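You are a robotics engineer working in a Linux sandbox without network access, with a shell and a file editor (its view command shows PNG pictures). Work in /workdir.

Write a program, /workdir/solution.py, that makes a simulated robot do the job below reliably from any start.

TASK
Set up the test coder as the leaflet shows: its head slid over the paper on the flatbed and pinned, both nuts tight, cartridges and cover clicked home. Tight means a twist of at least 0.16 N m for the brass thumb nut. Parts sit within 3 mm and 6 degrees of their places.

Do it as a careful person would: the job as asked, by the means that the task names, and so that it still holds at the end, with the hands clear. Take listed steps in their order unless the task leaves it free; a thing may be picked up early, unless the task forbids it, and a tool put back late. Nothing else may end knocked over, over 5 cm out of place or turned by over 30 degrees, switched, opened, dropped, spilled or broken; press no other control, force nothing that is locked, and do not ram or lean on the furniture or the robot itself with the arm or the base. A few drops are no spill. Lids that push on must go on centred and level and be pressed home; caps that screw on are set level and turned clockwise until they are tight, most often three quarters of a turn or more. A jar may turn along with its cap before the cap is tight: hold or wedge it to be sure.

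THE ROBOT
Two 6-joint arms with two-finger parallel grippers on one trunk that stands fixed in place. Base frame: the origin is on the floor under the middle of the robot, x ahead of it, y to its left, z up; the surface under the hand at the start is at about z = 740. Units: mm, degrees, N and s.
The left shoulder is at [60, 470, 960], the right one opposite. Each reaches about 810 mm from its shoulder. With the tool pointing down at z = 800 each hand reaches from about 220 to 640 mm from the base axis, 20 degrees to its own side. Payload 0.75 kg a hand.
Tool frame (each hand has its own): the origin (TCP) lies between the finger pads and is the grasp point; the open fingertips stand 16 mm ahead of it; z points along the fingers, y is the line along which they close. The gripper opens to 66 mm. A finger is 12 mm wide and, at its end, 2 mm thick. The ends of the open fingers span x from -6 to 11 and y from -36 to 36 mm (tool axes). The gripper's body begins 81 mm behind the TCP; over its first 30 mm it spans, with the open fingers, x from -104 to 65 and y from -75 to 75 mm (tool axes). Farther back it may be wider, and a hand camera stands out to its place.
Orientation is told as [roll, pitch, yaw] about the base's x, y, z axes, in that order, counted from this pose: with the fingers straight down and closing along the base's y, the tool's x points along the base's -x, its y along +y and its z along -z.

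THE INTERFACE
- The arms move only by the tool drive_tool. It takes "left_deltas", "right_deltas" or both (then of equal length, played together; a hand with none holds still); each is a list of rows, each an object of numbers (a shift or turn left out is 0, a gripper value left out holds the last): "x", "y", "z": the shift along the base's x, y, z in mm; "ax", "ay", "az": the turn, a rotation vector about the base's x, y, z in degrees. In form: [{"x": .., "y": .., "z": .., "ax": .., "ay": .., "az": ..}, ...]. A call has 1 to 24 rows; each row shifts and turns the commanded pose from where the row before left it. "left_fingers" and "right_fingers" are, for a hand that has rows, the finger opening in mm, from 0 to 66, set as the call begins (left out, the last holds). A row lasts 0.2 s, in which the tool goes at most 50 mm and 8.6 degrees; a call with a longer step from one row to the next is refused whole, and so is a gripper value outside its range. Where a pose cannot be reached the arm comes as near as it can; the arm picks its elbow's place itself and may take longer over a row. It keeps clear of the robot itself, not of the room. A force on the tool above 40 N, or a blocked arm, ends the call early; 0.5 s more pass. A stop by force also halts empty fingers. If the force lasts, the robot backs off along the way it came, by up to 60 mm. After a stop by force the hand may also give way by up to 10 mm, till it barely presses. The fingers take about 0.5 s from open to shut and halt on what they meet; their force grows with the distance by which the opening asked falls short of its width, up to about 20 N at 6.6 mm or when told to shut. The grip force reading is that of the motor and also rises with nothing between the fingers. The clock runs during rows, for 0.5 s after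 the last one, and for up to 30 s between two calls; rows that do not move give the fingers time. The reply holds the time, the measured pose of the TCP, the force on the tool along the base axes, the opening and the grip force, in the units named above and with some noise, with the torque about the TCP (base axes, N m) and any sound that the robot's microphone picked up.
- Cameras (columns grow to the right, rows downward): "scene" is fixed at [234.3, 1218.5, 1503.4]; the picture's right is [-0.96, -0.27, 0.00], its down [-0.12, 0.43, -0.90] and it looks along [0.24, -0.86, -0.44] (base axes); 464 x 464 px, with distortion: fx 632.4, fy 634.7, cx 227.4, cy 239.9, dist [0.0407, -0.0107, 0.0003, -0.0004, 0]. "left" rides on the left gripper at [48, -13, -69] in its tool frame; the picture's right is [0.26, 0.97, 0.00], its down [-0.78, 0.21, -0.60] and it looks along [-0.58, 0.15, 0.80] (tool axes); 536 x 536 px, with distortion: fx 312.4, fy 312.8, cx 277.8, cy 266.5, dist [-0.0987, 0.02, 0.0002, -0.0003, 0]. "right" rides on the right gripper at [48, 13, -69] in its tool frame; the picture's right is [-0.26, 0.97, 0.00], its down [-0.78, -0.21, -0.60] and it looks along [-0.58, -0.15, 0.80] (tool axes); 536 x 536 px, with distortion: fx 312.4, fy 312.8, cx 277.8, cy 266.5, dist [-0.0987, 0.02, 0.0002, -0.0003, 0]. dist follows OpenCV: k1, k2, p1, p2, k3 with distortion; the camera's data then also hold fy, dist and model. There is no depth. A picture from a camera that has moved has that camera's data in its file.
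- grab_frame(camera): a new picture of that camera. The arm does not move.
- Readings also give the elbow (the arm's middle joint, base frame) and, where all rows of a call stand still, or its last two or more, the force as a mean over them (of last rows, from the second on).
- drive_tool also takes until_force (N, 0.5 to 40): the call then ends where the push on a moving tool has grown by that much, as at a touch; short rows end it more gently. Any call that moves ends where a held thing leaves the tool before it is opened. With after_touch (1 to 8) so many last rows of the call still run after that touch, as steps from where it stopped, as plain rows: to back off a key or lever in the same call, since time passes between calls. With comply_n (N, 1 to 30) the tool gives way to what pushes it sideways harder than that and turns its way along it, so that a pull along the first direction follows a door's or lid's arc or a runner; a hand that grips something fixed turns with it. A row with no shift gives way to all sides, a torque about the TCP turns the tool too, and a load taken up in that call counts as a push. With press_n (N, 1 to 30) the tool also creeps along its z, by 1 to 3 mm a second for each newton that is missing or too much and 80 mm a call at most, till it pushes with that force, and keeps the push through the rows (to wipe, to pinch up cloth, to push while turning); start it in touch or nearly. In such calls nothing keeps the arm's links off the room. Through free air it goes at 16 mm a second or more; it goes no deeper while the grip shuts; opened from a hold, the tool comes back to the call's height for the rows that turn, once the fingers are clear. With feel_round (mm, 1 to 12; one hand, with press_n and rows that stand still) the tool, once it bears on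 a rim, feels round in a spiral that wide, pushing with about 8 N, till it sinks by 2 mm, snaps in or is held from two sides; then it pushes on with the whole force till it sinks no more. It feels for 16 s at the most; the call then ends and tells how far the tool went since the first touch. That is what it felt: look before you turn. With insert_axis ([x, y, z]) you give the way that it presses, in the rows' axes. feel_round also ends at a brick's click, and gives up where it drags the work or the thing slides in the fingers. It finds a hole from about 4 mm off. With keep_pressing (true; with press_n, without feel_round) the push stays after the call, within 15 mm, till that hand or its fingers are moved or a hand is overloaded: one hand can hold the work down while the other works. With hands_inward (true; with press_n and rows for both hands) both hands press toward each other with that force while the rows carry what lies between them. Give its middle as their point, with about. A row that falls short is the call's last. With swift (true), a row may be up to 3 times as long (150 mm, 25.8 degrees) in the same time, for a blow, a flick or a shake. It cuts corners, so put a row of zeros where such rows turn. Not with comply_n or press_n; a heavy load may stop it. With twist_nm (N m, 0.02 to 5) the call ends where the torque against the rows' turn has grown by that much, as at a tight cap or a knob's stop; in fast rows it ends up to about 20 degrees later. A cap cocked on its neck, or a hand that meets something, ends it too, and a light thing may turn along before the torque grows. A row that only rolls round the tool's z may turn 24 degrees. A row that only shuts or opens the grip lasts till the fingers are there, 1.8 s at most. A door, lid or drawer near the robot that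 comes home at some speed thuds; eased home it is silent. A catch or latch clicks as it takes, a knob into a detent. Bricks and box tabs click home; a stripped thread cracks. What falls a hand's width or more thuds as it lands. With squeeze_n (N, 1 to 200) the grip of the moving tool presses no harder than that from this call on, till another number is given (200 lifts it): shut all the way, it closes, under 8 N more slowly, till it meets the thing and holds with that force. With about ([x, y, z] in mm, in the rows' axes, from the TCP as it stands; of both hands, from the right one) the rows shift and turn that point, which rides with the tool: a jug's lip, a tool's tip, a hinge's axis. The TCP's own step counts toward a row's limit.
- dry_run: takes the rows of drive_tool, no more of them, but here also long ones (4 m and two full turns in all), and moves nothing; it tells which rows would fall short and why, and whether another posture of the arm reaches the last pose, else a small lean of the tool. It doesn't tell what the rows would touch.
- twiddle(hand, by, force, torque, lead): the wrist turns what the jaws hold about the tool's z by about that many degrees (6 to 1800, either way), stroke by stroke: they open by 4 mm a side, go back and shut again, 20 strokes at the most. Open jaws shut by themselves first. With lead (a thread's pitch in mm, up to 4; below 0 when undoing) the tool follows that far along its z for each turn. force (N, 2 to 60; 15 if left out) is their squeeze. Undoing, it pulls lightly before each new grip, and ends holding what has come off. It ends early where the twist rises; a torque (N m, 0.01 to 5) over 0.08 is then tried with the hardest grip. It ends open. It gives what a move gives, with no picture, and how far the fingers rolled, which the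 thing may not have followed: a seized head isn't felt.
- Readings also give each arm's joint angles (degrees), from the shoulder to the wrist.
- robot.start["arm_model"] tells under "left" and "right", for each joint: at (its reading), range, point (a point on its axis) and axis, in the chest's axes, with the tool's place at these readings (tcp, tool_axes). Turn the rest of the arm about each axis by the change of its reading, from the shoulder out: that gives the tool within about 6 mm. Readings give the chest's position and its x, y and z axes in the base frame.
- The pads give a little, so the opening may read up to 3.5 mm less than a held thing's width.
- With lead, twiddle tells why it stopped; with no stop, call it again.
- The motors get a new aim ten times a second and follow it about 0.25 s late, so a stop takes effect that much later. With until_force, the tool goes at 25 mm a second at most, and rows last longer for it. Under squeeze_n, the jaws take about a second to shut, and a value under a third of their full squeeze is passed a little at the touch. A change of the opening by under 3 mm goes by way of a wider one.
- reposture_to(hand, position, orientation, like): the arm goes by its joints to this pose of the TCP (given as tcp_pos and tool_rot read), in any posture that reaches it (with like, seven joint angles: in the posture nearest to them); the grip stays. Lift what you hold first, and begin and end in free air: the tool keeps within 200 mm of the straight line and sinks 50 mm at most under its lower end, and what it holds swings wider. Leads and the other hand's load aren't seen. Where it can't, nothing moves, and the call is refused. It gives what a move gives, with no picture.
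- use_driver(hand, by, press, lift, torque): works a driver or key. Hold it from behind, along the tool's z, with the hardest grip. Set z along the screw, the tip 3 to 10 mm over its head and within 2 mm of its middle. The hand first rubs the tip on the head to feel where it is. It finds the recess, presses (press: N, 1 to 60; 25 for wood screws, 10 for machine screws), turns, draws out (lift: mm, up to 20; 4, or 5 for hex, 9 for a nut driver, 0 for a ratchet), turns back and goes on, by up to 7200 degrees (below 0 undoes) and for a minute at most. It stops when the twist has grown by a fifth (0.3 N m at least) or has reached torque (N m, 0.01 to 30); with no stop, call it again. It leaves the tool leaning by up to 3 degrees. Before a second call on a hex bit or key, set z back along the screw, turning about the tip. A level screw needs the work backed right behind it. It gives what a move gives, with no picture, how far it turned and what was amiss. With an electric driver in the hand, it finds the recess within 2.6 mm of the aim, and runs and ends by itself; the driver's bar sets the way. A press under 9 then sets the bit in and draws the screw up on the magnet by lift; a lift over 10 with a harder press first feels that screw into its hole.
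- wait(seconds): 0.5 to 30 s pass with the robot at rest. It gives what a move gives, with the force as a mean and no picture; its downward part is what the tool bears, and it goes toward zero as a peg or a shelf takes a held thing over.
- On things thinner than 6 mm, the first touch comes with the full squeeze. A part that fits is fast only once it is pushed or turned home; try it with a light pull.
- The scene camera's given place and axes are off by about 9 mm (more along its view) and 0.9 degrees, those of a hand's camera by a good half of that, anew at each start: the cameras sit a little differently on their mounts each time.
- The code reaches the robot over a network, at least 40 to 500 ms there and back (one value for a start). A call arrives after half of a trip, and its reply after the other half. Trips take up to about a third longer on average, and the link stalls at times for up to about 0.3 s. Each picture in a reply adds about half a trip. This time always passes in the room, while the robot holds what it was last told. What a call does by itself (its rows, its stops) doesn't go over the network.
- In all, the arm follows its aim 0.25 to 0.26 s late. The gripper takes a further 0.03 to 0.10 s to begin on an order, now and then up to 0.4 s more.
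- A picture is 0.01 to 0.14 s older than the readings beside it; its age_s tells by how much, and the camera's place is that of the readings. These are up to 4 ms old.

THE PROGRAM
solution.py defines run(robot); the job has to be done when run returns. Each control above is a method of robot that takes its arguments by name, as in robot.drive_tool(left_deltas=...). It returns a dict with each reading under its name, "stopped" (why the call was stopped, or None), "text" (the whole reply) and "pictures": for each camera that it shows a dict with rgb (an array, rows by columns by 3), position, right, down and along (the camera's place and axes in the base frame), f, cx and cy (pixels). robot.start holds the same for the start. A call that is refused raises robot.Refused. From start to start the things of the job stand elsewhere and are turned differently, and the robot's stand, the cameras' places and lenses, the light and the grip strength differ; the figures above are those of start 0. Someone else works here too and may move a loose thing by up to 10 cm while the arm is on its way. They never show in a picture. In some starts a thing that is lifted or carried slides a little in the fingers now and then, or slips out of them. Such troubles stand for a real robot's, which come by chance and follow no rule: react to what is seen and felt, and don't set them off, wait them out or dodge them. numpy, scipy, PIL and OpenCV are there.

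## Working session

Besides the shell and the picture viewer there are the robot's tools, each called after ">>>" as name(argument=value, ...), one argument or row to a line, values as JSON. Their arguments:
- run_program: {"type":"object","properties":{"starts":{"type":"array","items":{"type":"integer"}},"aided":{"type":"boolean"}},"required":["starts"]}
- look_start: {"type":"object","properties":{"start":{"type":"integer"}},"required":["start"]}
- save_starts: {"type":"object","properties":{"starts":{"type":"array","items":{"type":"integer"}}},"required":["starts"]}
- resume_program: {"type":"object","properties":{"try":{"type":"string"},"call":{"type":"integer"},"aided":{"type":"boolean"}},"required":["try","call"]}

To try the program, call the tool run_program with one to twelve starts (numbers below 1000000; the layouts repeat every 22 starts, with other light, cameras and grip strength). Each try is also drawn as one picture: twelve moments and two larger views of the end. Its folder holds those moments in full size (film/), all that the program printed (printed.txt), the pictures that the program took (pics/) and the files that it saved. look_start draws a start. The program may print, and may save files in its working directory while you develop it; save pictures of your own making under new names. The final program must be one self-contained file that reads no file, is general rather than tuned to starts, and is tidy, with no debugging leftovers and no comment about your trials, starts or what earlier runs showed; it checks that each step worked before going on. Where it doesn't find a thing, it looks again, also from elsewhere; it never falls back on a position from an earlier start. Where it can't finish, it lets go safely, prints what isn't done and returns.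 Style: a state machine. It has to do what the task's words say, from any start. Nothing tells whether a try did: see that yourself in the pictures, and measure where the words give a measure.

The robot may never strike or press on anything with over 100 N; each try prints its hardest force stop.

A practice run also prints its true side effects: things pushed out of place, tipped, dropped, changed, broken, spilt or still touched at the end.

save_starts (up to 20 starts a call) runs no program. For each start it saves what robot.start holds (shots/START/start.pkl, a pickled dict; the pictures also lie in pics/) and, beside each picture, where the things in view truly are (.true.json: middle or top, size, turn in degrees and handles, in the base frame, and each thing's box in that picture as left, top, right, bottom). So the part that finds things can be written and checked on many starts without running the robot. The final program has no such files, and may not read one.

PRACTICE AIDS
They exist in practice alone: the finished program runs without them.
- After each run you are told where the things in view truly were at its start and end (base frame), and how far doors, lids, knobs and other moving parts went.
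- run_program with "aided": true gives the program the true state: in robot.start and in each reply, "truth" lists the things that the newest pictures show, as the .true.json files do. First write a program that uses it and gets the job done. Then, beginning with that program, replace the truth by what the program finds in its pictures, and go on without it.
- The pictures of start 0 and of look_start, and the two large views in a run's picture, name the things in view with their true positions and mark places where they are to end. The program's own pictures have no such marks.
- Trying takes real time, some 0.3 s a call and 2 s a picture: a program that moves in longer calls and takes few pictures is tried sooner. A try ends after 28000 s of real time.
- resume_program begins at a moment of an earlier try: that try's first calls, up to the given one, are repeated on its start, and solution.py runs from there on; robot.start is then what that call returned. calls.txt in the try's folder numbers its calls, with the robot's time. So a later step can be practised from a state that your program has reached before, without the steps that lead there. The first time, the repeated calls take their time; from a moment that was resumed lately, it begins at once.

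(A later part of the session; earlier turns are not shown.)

View /workdir/view/a.png

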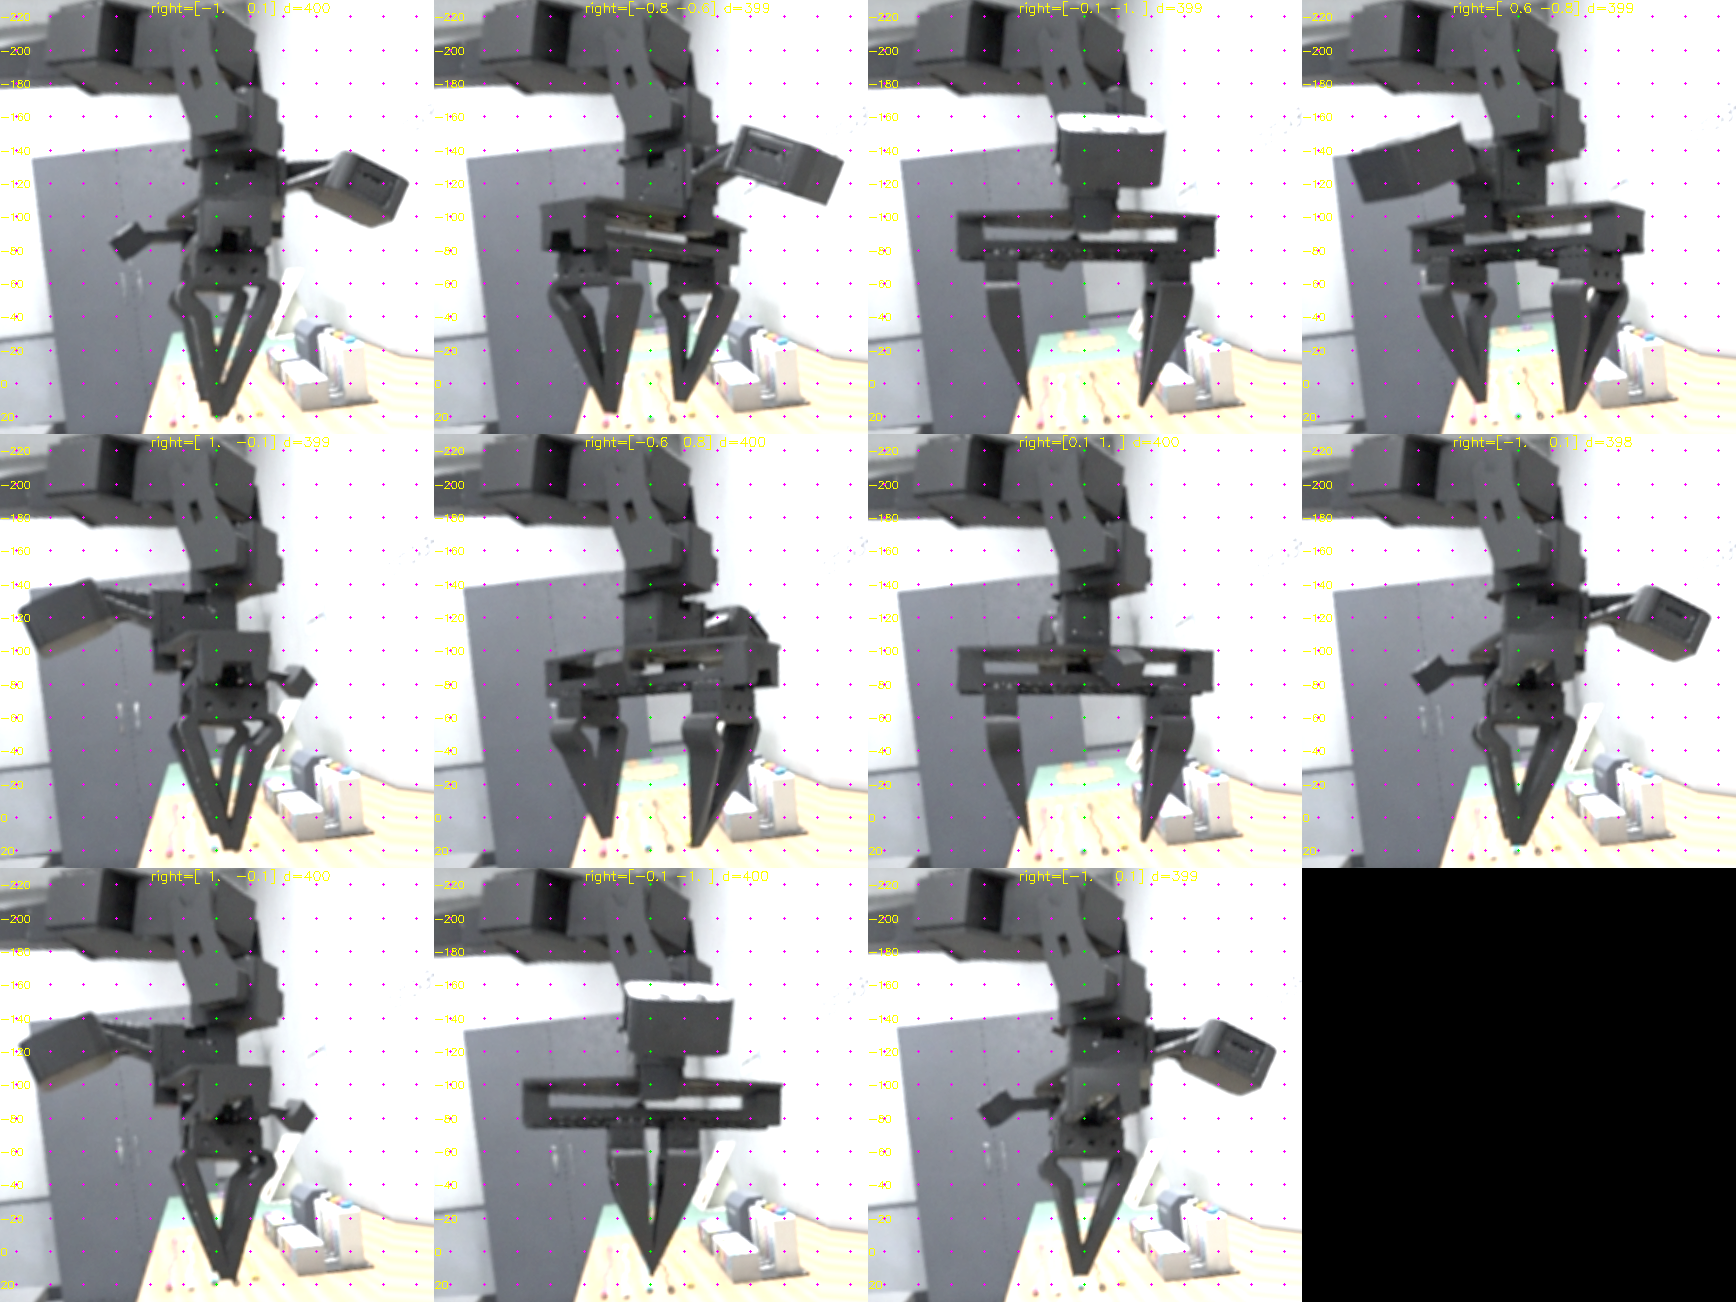

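```bash
cd /workdir && wc -l src/*.py dev/*.py tools/*.py && cat src/p1_geometry.py src/p2_vision.py
```

```text
   150 src/p10_hand.py
   209 src/p1_geometry.py
   196 src/p2_vision.py
    60 src/p3_gripper.py
    62 src/p4_things.py
   285 src/p5_arm.py
    89 src/p6_sight.py
   146 src/p7_parts.py
   184 src/p8_plan.py
   182 src/p9_find.py
    20 dev/base0.py
    57 dev/data.py
    24 dev/kin0.py
    13 dev/lay.py
    10 dev/logs.py
    98 dev/old_collect.py
    20 dev/partmodels.py
    37 dev/pfit.py
    51 dev/pmodel.py
    48 dev/pmodel2.py
    32 dev/rec.py
    12 dev/recorder.py
    10 dev/x_hand.py
    30 dev/x_survey.py
    52 tools/ba.py
    19 tools/ba2.py
     7 tools/build.py
    36 tools/cal1.py
     8 tools/cal2.py
    37 tools/cal3.py
    11 tools/cal4.py
    22 tools/cal5.py
    10 tools/cal6.py
    27 tools/fake.py
    30 tools/fing.py
    45 tools/fing2.py
    19 tools/layouts.py
    11 tools/sheet.py
    16 tools/t1.py
    23 tools/t_col.py
    10 tools/t_crops.py
    19 tools/t_dims.py
    20 tools/t_find.py
    13 tools/t_hand.py
    31 tools/t_leaf.py
    16 tools/t_parts.py
    18 tools/t_reach.py
    26 tools/tri.py
    18 tools/v6.py
    15 tools/zoom.py
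  2584 total
import copy
import functools
import itertools

import cv2
import numpy as np
from scipy.spatial import ConvexHull
from scipy.spatial.transform import Rotation

# ---------------------------------------------------------------------------------------------
# Geometry. Poses are 4 x 4 matrices; lengths are in mm and angles in degrees.
# ---------------------------------------------------------------------------------------------

EX, EY, EZ = np.eye(3)
RAD = np.pi / 180


def unit(v):
    v = np.asarray(v, float)
    return v / np.maximum(np.linalg.norm(v, axis=-1, keepdims=True), 1e-12)


def turn(vector):
    """Rotation matrix of a rotation vector."""
    return cv2.Rodrigues(np.asarray(vector, float) * RAD)[0]


def turn_of(R):
    """Rotation vector of a rotation matrix."""
    return Rotation.from_matrix(R[:3, :3]).as_rotvec(degrees=True)


def pose(p=(0, 0, 0), R=None):
    T = np.eye(4)
    T[:3, 3] = p
    if R is not None:
        T[:3, :3] = R
    return T


def spin(angle, axis=EZ):
    return pose(R=turn(angle * axis))


def inverse(T):
    return pose(-T[:3, :3].T @ T[:3, 3], T[:3, :3].T)


def apply(T, X):
    return np.asarray(X, float) @ T[:3, :3].T + T[:3, 3]


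def shifted(T, d):
    """The pose T moved by d along the outer axes."""
    return pose(T[:3, 3] + d, T[:3, :3])


def from_vector(v):
    return pose(v[:3], turn(v[3:]))


def to_vector(T):
    return np.r_[T[:3, 3], turn_of(T)]


def difference(A, B):
    """Shift and turn, along the outer axes, that take the pose B to the pose A."""
    return np.r_[A[:3, 3] - B[:3, 3], turn_of(A[:3, :3] @ B[:3, :3].T)]


def displaced(T, d):
    return pose(T[:3, 3] + d[:3], turn(d[3:]) @ T[:3, :3])


def angle_between(a, b):
    return np.arccos(np.clip(unit(a) @ unit(b), -1, 1)) / RAD


def turn_onto(a, b):
    """The least rotation that takes the direction a to the direction b."""
    return turn(unit(np.cross(a, b)) * angle_between(a, b))


def rectangle(x0, x1, y0, y1):
    return np.array([(x0, y0), (x1, y0), (x1, y1), (x0, y1)], float)


def circle(x, y, r, sides=32):
    a = np.arange(sides) * 2 * np.pi / sides
    return np.c_[x + r * np.cos(a), y + r * np.sin(a)]


class Shape:
    """Convex solids, with points along the edges that a camera may see of them.

    An edge point is a row of: place, tangent, the normals of the two faces that meet there, the
    way out of the thing, a colour key (inside less outside; zero for any contrast), the weight as
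    an outline and the weight as a crease.
    """

    PLACE, TANGENT, FACE_A, FACE_B, OUT, KEY = (slice(k, k + 3) for k in range(0, 18, 3))
    OUTLINE, CREASE = 18, 19

    def __init__(self, step=3.0):
        self.step = step
        self.edges = np.zeros((0, 20))
        self.solids = []
        self.corners = []

    def line(self, a, b, face_a, face_b, out, key, outline, crease, frame):
        a, b = np.asarray(a, float), np.asarray(b, float)
        count = max(1, int(np.linalg.norm(b - a) / self.step + 0.5))
        places = a + np.outer((np.arange(count) + 0.5) / count, b - a)
        ways = np.array([unit(b - a), face_a, face_b, unit(out)]) @ frame[:3, :3].T
        rest = np.r_[ways.ravel(), key, outline, crease]
        self.edges = np.vstack([self.edges, np.c_[apply(frame, places), np.tile(rest, (count, 1))]])

    def prism(self, outline, z0, z1, key=(0, 0, 0), weight=1.0, crease=0.6, foot=1.0, head=1.0,
              frame=np.eye(4)):
        """A solid over a convex counter-clockwise outline; one of many sides counts as round."""
        outline = np.asarray(outline, float)
        ahead = np.roll(outline, -1, 0)
        normals = unit(np.c_[(ahead - outline)[:, ::-1] * (1, -1), np.zeros(len(outline))])
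        is_round = len(outline) > 12
        for a, b, n, before in zip(outline, ahead, normals, np.roll(normals, 1, 0)):
            for z, cap, share in ((z0, -EZ, foot), (z1, EZ, head)):
                if weight * share:
                    self.line((*a, z), (*b, z), n, cap, n + cap, key, weight * share, crease * share, frame)
            if weight:
                self.line((*a, z0), (*a, z1), n, before, n + before, key, weight,
                          0 if is_round else crease, frame)
        keep = slice(None, None, max(1, len(outline) // 12) if is_round else 1)
        planes = np.c_[normals, -(normals[:, :2] * outline).sum(1)][keep]
        planes = np.vstack([planes, (0, 0, -1, z0), (0, 0, 1, -z1)])
        self.solids.append(planes @ inverse(frame))
        self.corners.append(apply(frame, [(*p, z) for p in outline[keep] for z in (z0, z1)]))
        return self

    def box(self, x0, x1, y0, y1, z0, z1, **style):
        return self.prism(rectangle(x0, x1, y0, y1), z0, z1, **style)

    def cylinder(self, x, y, r, z0, z1, **style):
        return self.prism(circle(x, y, r, 32 if r > 5 else 16), z0, z1, **style)

    def hull(self, points):
        """A solid round these points, with no edges to look for."""
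        points = np.asarray(points, float)
        self.solids.append(np.unique(ConvexHull(points).equations.round(5), axis=0))
        self.corners.append(points)
        return self

    def patch(self, outline, z, key=(0, 0, 0), weight=1.0, sides=None, frame=np.eye(4)):
        """A flat mark on a face whose normal is the frame's z."""
        for k, (a, b) in enumerate(zip(outline, np.roll(outline, -1, 0))):
            if sides is None or k in sides:
                out = (b[1] - a[1], a[0] - b[0], 0)
                self.line((*a, z), (*b, z), EZ, EZ, out, key, weight, weight, frame)
        return self

    def hole(self, x, y, r, z, weight=1.5, frame=np.eye(4)):
        return self.patch(circle(x, y, r, 16 if r < 6 else 28), z, DARK, weight, frame=frame)

    def at(self, T):
        moved = Shape(self.step)
        moved.edges = self.edges.copy()
        moved.edges[:, :15] = (self.edges[:, :15].reshape(-1, 3) @ T[:3, :3].T).reshape(-1, 15)
        moved.edges[:, self.PLACE] += T[:3, 3]
        back = inverse(T)
        moved.solids = [planes @ back for planes in self.solids]
        moved.corners = [apply(T, c) for c in self.corners]
        return moved

    def __add__(self, other):
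        both = Shape(self.step)
        both.edges = np.vstack([self.edges, other.edges])
        both.solids = self.solids + other.solids
        both.corners = self.corners + other.corners
        return both


DARK = (-0.58, -0.58, -0.58)
BRIGHT = (0.58, 0.58, 0.58)


def stacked(solids):
    return np.vstack(solids), np.cumsum([0] + [len(s) for s in solids[:-1]])


def hidden(eye, X, solids, skin=0.4):
    """Which of the points X a solid hides from the eye."""
    if not solids or not len(X):
        return np.zeros(len(X), bool)
    planes, starts = stacked(solids)
    planes = planes.astype(np.float32)
    near = (planes[:, :3] @ eye + planes[:, 3] + skin).astype(np.float32)[:, None]
    far = planes[:, :3] @ X.T.astype(np.float32) + (planes[:, 3:] + skin)
    with np.errstate(divide="ignore", invalid="ignore"):
        t = near / (near - far)
    enter = np.where(near > 0, np.where(far >= 0, 2, t), 0)
    leave = np.where((near <= 0) & (far > 0), t, 1)
    return (np.maximum.reduceat(enter, starts) < np.minimum.reduceat(leave, starts)).any(0)


def clearance(X, solids):
    """How far, at the least, each of the points X lies from the solids (below zero: inside)."""
    if not solids:
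        return np.full(len(X), 1e3)
    planes, starts = stacked(solids)
    return np.maximum.reduceat(planes[:, :3] @ X.T + planes[:, 3:], starts).min(0)
from p1_geometry import *  # local
# ---------------------------------------------------------------------------------------------
# Pictures, and fitting shapes to the edges in them.
# ---------------------------------------------------------------------------------------------


class View:
    """One picture of a hand camera. `pose` is the best estimate of where it was taken from."""

    def __init__(self, picture):
        self.rgb = np.ascontiguousarray(picture["rgb"][:, :, :3])
        self.size = np.array(self.rgb.shape[1::-1])
        self.focal = np.array([picture["f"], picture.get("fy", picture["f"])], float)
        self.centre = np.array([picture["cx"], picture["cy"]], float)
        self.dist = np.array(picture.get("dist", np.zeros(5)), float)
        axes = np.array([picture["right"], picture["down"], picture["along"]], float).T
        self.told = pose(picture["position"], Rotation.from_matrix(axes).as_matrix())
        self.pose = self.told
        self.tones = cv2.GaussianBlur(self.rgb.astype(np.float32), (0, 0), 0.7) + 25
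        self.glare = cv2.erode(np.minimum(1, np.maximum(0, self.tones.min(2) - 255) / 15), np.ones((3, 3)))
        self.blind = np.zeros(self.rgb.shape[:2], bool)

    @property
    def eye(self):
        return self.pose[:3, 3]

    def seen_from(self, T):
        """The same picture, taken to be seen from another pose."""
        view = copy.copy(self)
        view.pose = T
        return view

    def project(self, X):
        """Pixels of the points X; those far outside the field of view come to lie off the picture."""
        Y = (np.asarray(X, float) - self.eye) @ self.pose[:3, :3]
        depth = np.maximum(Y[..., 2], 1e-3)
        x, y = Y[..., 0] / depth, Y[..., 1] / depth
        r2 = np.minimum(x * x + y * y, 3.0)
        k1, k2, p1, p2, k3 = self.dist
        radial = 1 + r2 * (k1 + r2 * (k2 + r2 * k3))
        u = x * radial + 2 * p1 * x * y + p2 * (r2 + 2 * x * x)
        v = y * radial + p1 * (r2 + 2 * y * y) + 2 * p2 * x * y
        return np.clip(np.stack([u, v], -1) * self.focal + self.centre, -5000, 5000)

    def rays(self, pixels):
        K = np.array([[self.focal[0], 0, self.centre[0]], [0, self.focal[1], self.centre[1]], [0, 0, 1]])
        flat = cv2.undistortPoints(np.asarray(pixels, float).reshape(-1, 1, 2), K, self.dist)[:, 0]
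        return unit(np.c_[flat, np.ones(len(flat))]) @ self.pose[:3, :3].T

    def on_level(self, pixels, z):
        """Where the rays through these pixels meet the level z."""
        rays = self.rays(pixels)
        return self.eye + rays * ((z - self.eye[2]) / np.minimum(rays[:, 2], -1e-3))[:, None]

    def shows(self, pixels, border=3):
        inside = ((pixels > border) & (pixels < self.size - 1 - border)).all(-1)
        cell = np.clip(pixels + 0.5, 0, self.size - 1).astype(int)
        return inside & ~self.blind[cell[..., 1], cell[..., 0]]

    def outline_mask(self, shape):
        """The pixels that the shape covers."""
        mask = np.zeros(self.rgb.shape[:2], np.uint8)
        for corners in shape.corners:
            points = (corners[:, None] + corners).reshape(-1, 3) / 2
            points = points[(points - self.eye) @ self.pose[:3, 2] > 2]
            if len(points) > 2:
                hull = cv2.convexHull(np.round(self.project(points) * 8).astype(np.int32))
                cv2.fillConvexPoly(mask, hull, 1, shift=3)
        return mask.astype(bool)

    def sample(self, image, pixels):
        pixels = pixels.astype(np.float32)
        return cv2.remap(image, pixels[..., 0], pixels[..., 1], cv2.INTER_LINEAR,
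                         borderMode=cv2.BORDER_REPLICATE)


class Trace:
    """The edge points of a placed shape that a view should show."""

    def __init__(self, view, shape, others=()):
        edges = shape.edges
        to_eye = unit(view.eye - edges[:, Shape.PLACE])
        facing_a = (edges[:, Shape.FACE_A] * to_eye).sum(1)
        facing_b = (edges[:, Shape.FACE_B] * to_eye).sum(1)
        outline = (facing_a > 0) != (facing_b > 0)
        weight = np.where(outline, edges[:, Shape.OUTLINE], edges[:, Shape.CREASE])
        weight = weight * (outline | (np.minimum(facing_a, facing_b) > 0.1))
        pixels = view.project(edges[:, Shape.PLACE])
        index = np.flatnonzero((weight > 0) & view.shows(pixels))
        index = index[~hidden(view.eye, edges[index, Shape.PLACE], shape.solids + list(others))]
        edges, pixels = edges[index], pixels[index]
        places = edges[:, Shape.PLACE]
        along = view.project(places + 0.1 * edges[:, Shape.TANGENT]) - pixels
        across = unit(along)[:, ::-1] * (1, -1)
        outward = ((view.project(places + 0.1 * edges[:, Shape.OUT]) - pixels) * across).sum(1)
        is_patch = (edges[:, Shape.FACE_A] * edges[:, Shape.FACE_B]).sum(1) > 0.999
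        self.view, self.index, self.places, self.pixels = view, index, places, pixels
        self.across = across * np.where(outward < 0, -1, 1)[:, None]
        self.outline = outline[index]
        self.key = edges[:, Shape.KEY] * (self.outline | is_patch)[:, None]
        self.weight = weight[index] * np.minimum(1, np.linalg.norm(along, axis=1) * 10 * shape.step / 3)
        self.weight *= 1 - 0.8 * view.glare[pixels[:, 1].astype(int), pixels[:, 0].astype(int)]

    def contrast(self, reach):
        """Strength of the edge that each point stands for, at whole pixels across it."""
        offsets = np.arange(-reach - 1, reach + 2)
        line = self.pixels[:, None] + offsets[:, None] * self.across[:, None]
        side = self.across[:, None, ::-1] * (1.2, -1.2)
        tones = sum(self.view.sample(self.view.tones, line + k * side) for k in (-1, 0, 1)) / 3
        tones = np.log(tones) if reach > 5 else tones / tones.mean(1, keepdims=True)
        fall = (tones[:, :-2] - tones[:, 2:]) / 2
        keyed = np.maximum((fall * self.key[:, None]).sum(2), 0)
        strength = np.where(self.key.any(1)[:, None], keyed, np.linalg.norm(fall, axis=2))
        return strength * self.view.shows(line[:, 1:-1], 1)

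    def search(self, reach, least=0.02):
        """For each point the offset of the likeliest edge within reach, and the trust in it."""
        strength = self.contrast(reach + 1)
        left, mid, right = strength[:, :-2], strength[:, 1:-1], strength[:, 2:]
        peak = (mid >= left) & (mid > right) & (mid > least)
        offsets = np.arange(-reach, reach + 1)
        merit = peak * np.sqrt(np.minimum(mid, 0.3)) * np.exp(-0.5 * (offsets / (0.7 * reach)) ** 2)
        best = merit.argmax(1)
        rows = np.arange(len(best))
        a, b, c = left[rows, best], mid[rows, best], right[rows, best]
        fine = np.clip(0.5 * (a - c) / np.minimum(a - 2 * b + c, -1e-9), -0.5, 0.5)
        return offsets[best] + fine, peak[rows, best] * np.minimum(1, b / (3 * least))

    def slopes(self, frame):
        """How each point moves across its edge when the shape shifts or turns in this frame."""
        moves = np.stack([self.view.project(self.places + 0.05 * axis) - self.pixels
                          for axis in frame[:3, :3].T], 1) / 0.05
        by_shift = (moves * self.across[:, None]).sum(2)
        return np.c_[by_shift, np.cross(apply(inverse(frame), self.places), by_shift) * RAD]


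class Fit:
    """A fitted pose, its covariance, the share of expected edges found and how many were expected."""

    def __init__(self, T, covariance, share, expected):
        self.pose, self.covariance, self.share, self.expected = T, covariance, share, expected


def fit_shape(views, shape, guess, spread, reaches=(8, 5, 3, 2), frame=None, others=(), prior=None):
    """Moves the shape from the guess until its edges lie on those in the views.

    `spread` tells how far it may shift and turn, along the axes and about the origin of `frame`,
    from the pose `prior` (the guess, unless given). A list of shapes gives one for each view.
    """
    shapes = shape if isinstance(shape, list) else [shape] * len(views)
    prior = guess if prior is None else prior
    frame = prior if frame is None else frame
    stiffness = np.diag(1 / np.square(np.asarray(spread, float)))
    offset = to_vector(inverse(frame) @ guess @ inverse(prior) @ frame)
    T, normal, share, expected = guess, stiffness, 0.0, 0.0
    for reach in reaches:
        traces = [Trace(view, each.at(T), others) for view, each in zip(views, shapes)]
        traces = [t for t in traces if len(t.index)]
        if not traces:
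            return Fit(T, np.linalg.inv(stiffness), 0.0, 0.0)
        found = [t.search(reach) for t in traces]
        gaps, trust = (np.concatenate(column) for column in zip(*found))
        weight = np.concatenate([t.weight for t in traces])
        J = np.vstack([t.slopes(pose(apply(frame, offset[:3]), frame[:3, :3])) for t in traces])
        step = np.zeros(6)
        for width in np.geomspace(reach, max(0.6, reach / 4), 5):
            w = weight * trust / (1 + ((gaps - J @ step) / width) ** 2) ** 2 / (1.5 + reach / 4) ** 2
            normal = J.T @ (J * w[:, None]) + stiffness
            step = np.linalg.solve(normal, J.T @ (w * gaps) - stiffness @ offset)
        offset = to_vector(displaced(from_vector(offset), step))
        T = frame @ from_vector(offset) @ inverse(frame) @ prior
        expected = weight.sum()
        share = (weight * trust * np.exp(-0.5 * ((gaps - J @ step) / 1.2) ** 2)).sum() / max(expected, 1e-6)
    return Fit(T, np.linalg.inv(normal), share, expected)


def best_moves(trace, frame, moves, count, reach=40, blur=2.0):
    """Of many small moves of a shape (rows of shift and turn), those that meet the most edges."""
    keep = np.flatnonzero(trace.weight > 0.2)[::max(1, len(trace.index) // 400)]
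    strength = np.minimum(trace.contrast(reach)[keep] / 0.08, 1).astype(np.float32)
    strength = cv2.GaussianBlur(strength, (int(4 * blur) | 1, 1), blur)
    strength = np.pad(strength - strength.mean(1, keepdims=True), ((0, 0), (1, 1)))
    cells = np.rint(moves.astype(np.float32) @ trace.slopes(frame)[keep].T.astype(np.float32))
    cells = np.clip(cells + reach + 1, 0, 2 * reach + 2).astype(np.int32)
    merit = strength[np.arange(len(keep)), cells] @ trace.weight[keep]
    chosen = []
    for k in np.argsort(-merit)[:400]:
        if all(np.abs(cells[k] - cells[j]).mean() > 2 * blur for j in chosen):
            chosen.append(k)
            if len(chosen) == count:
                break
    return moves[chosen], merit[chosen]


def grid(*axes):
    return np.array(list(itertools.product(*axes)), float)
```

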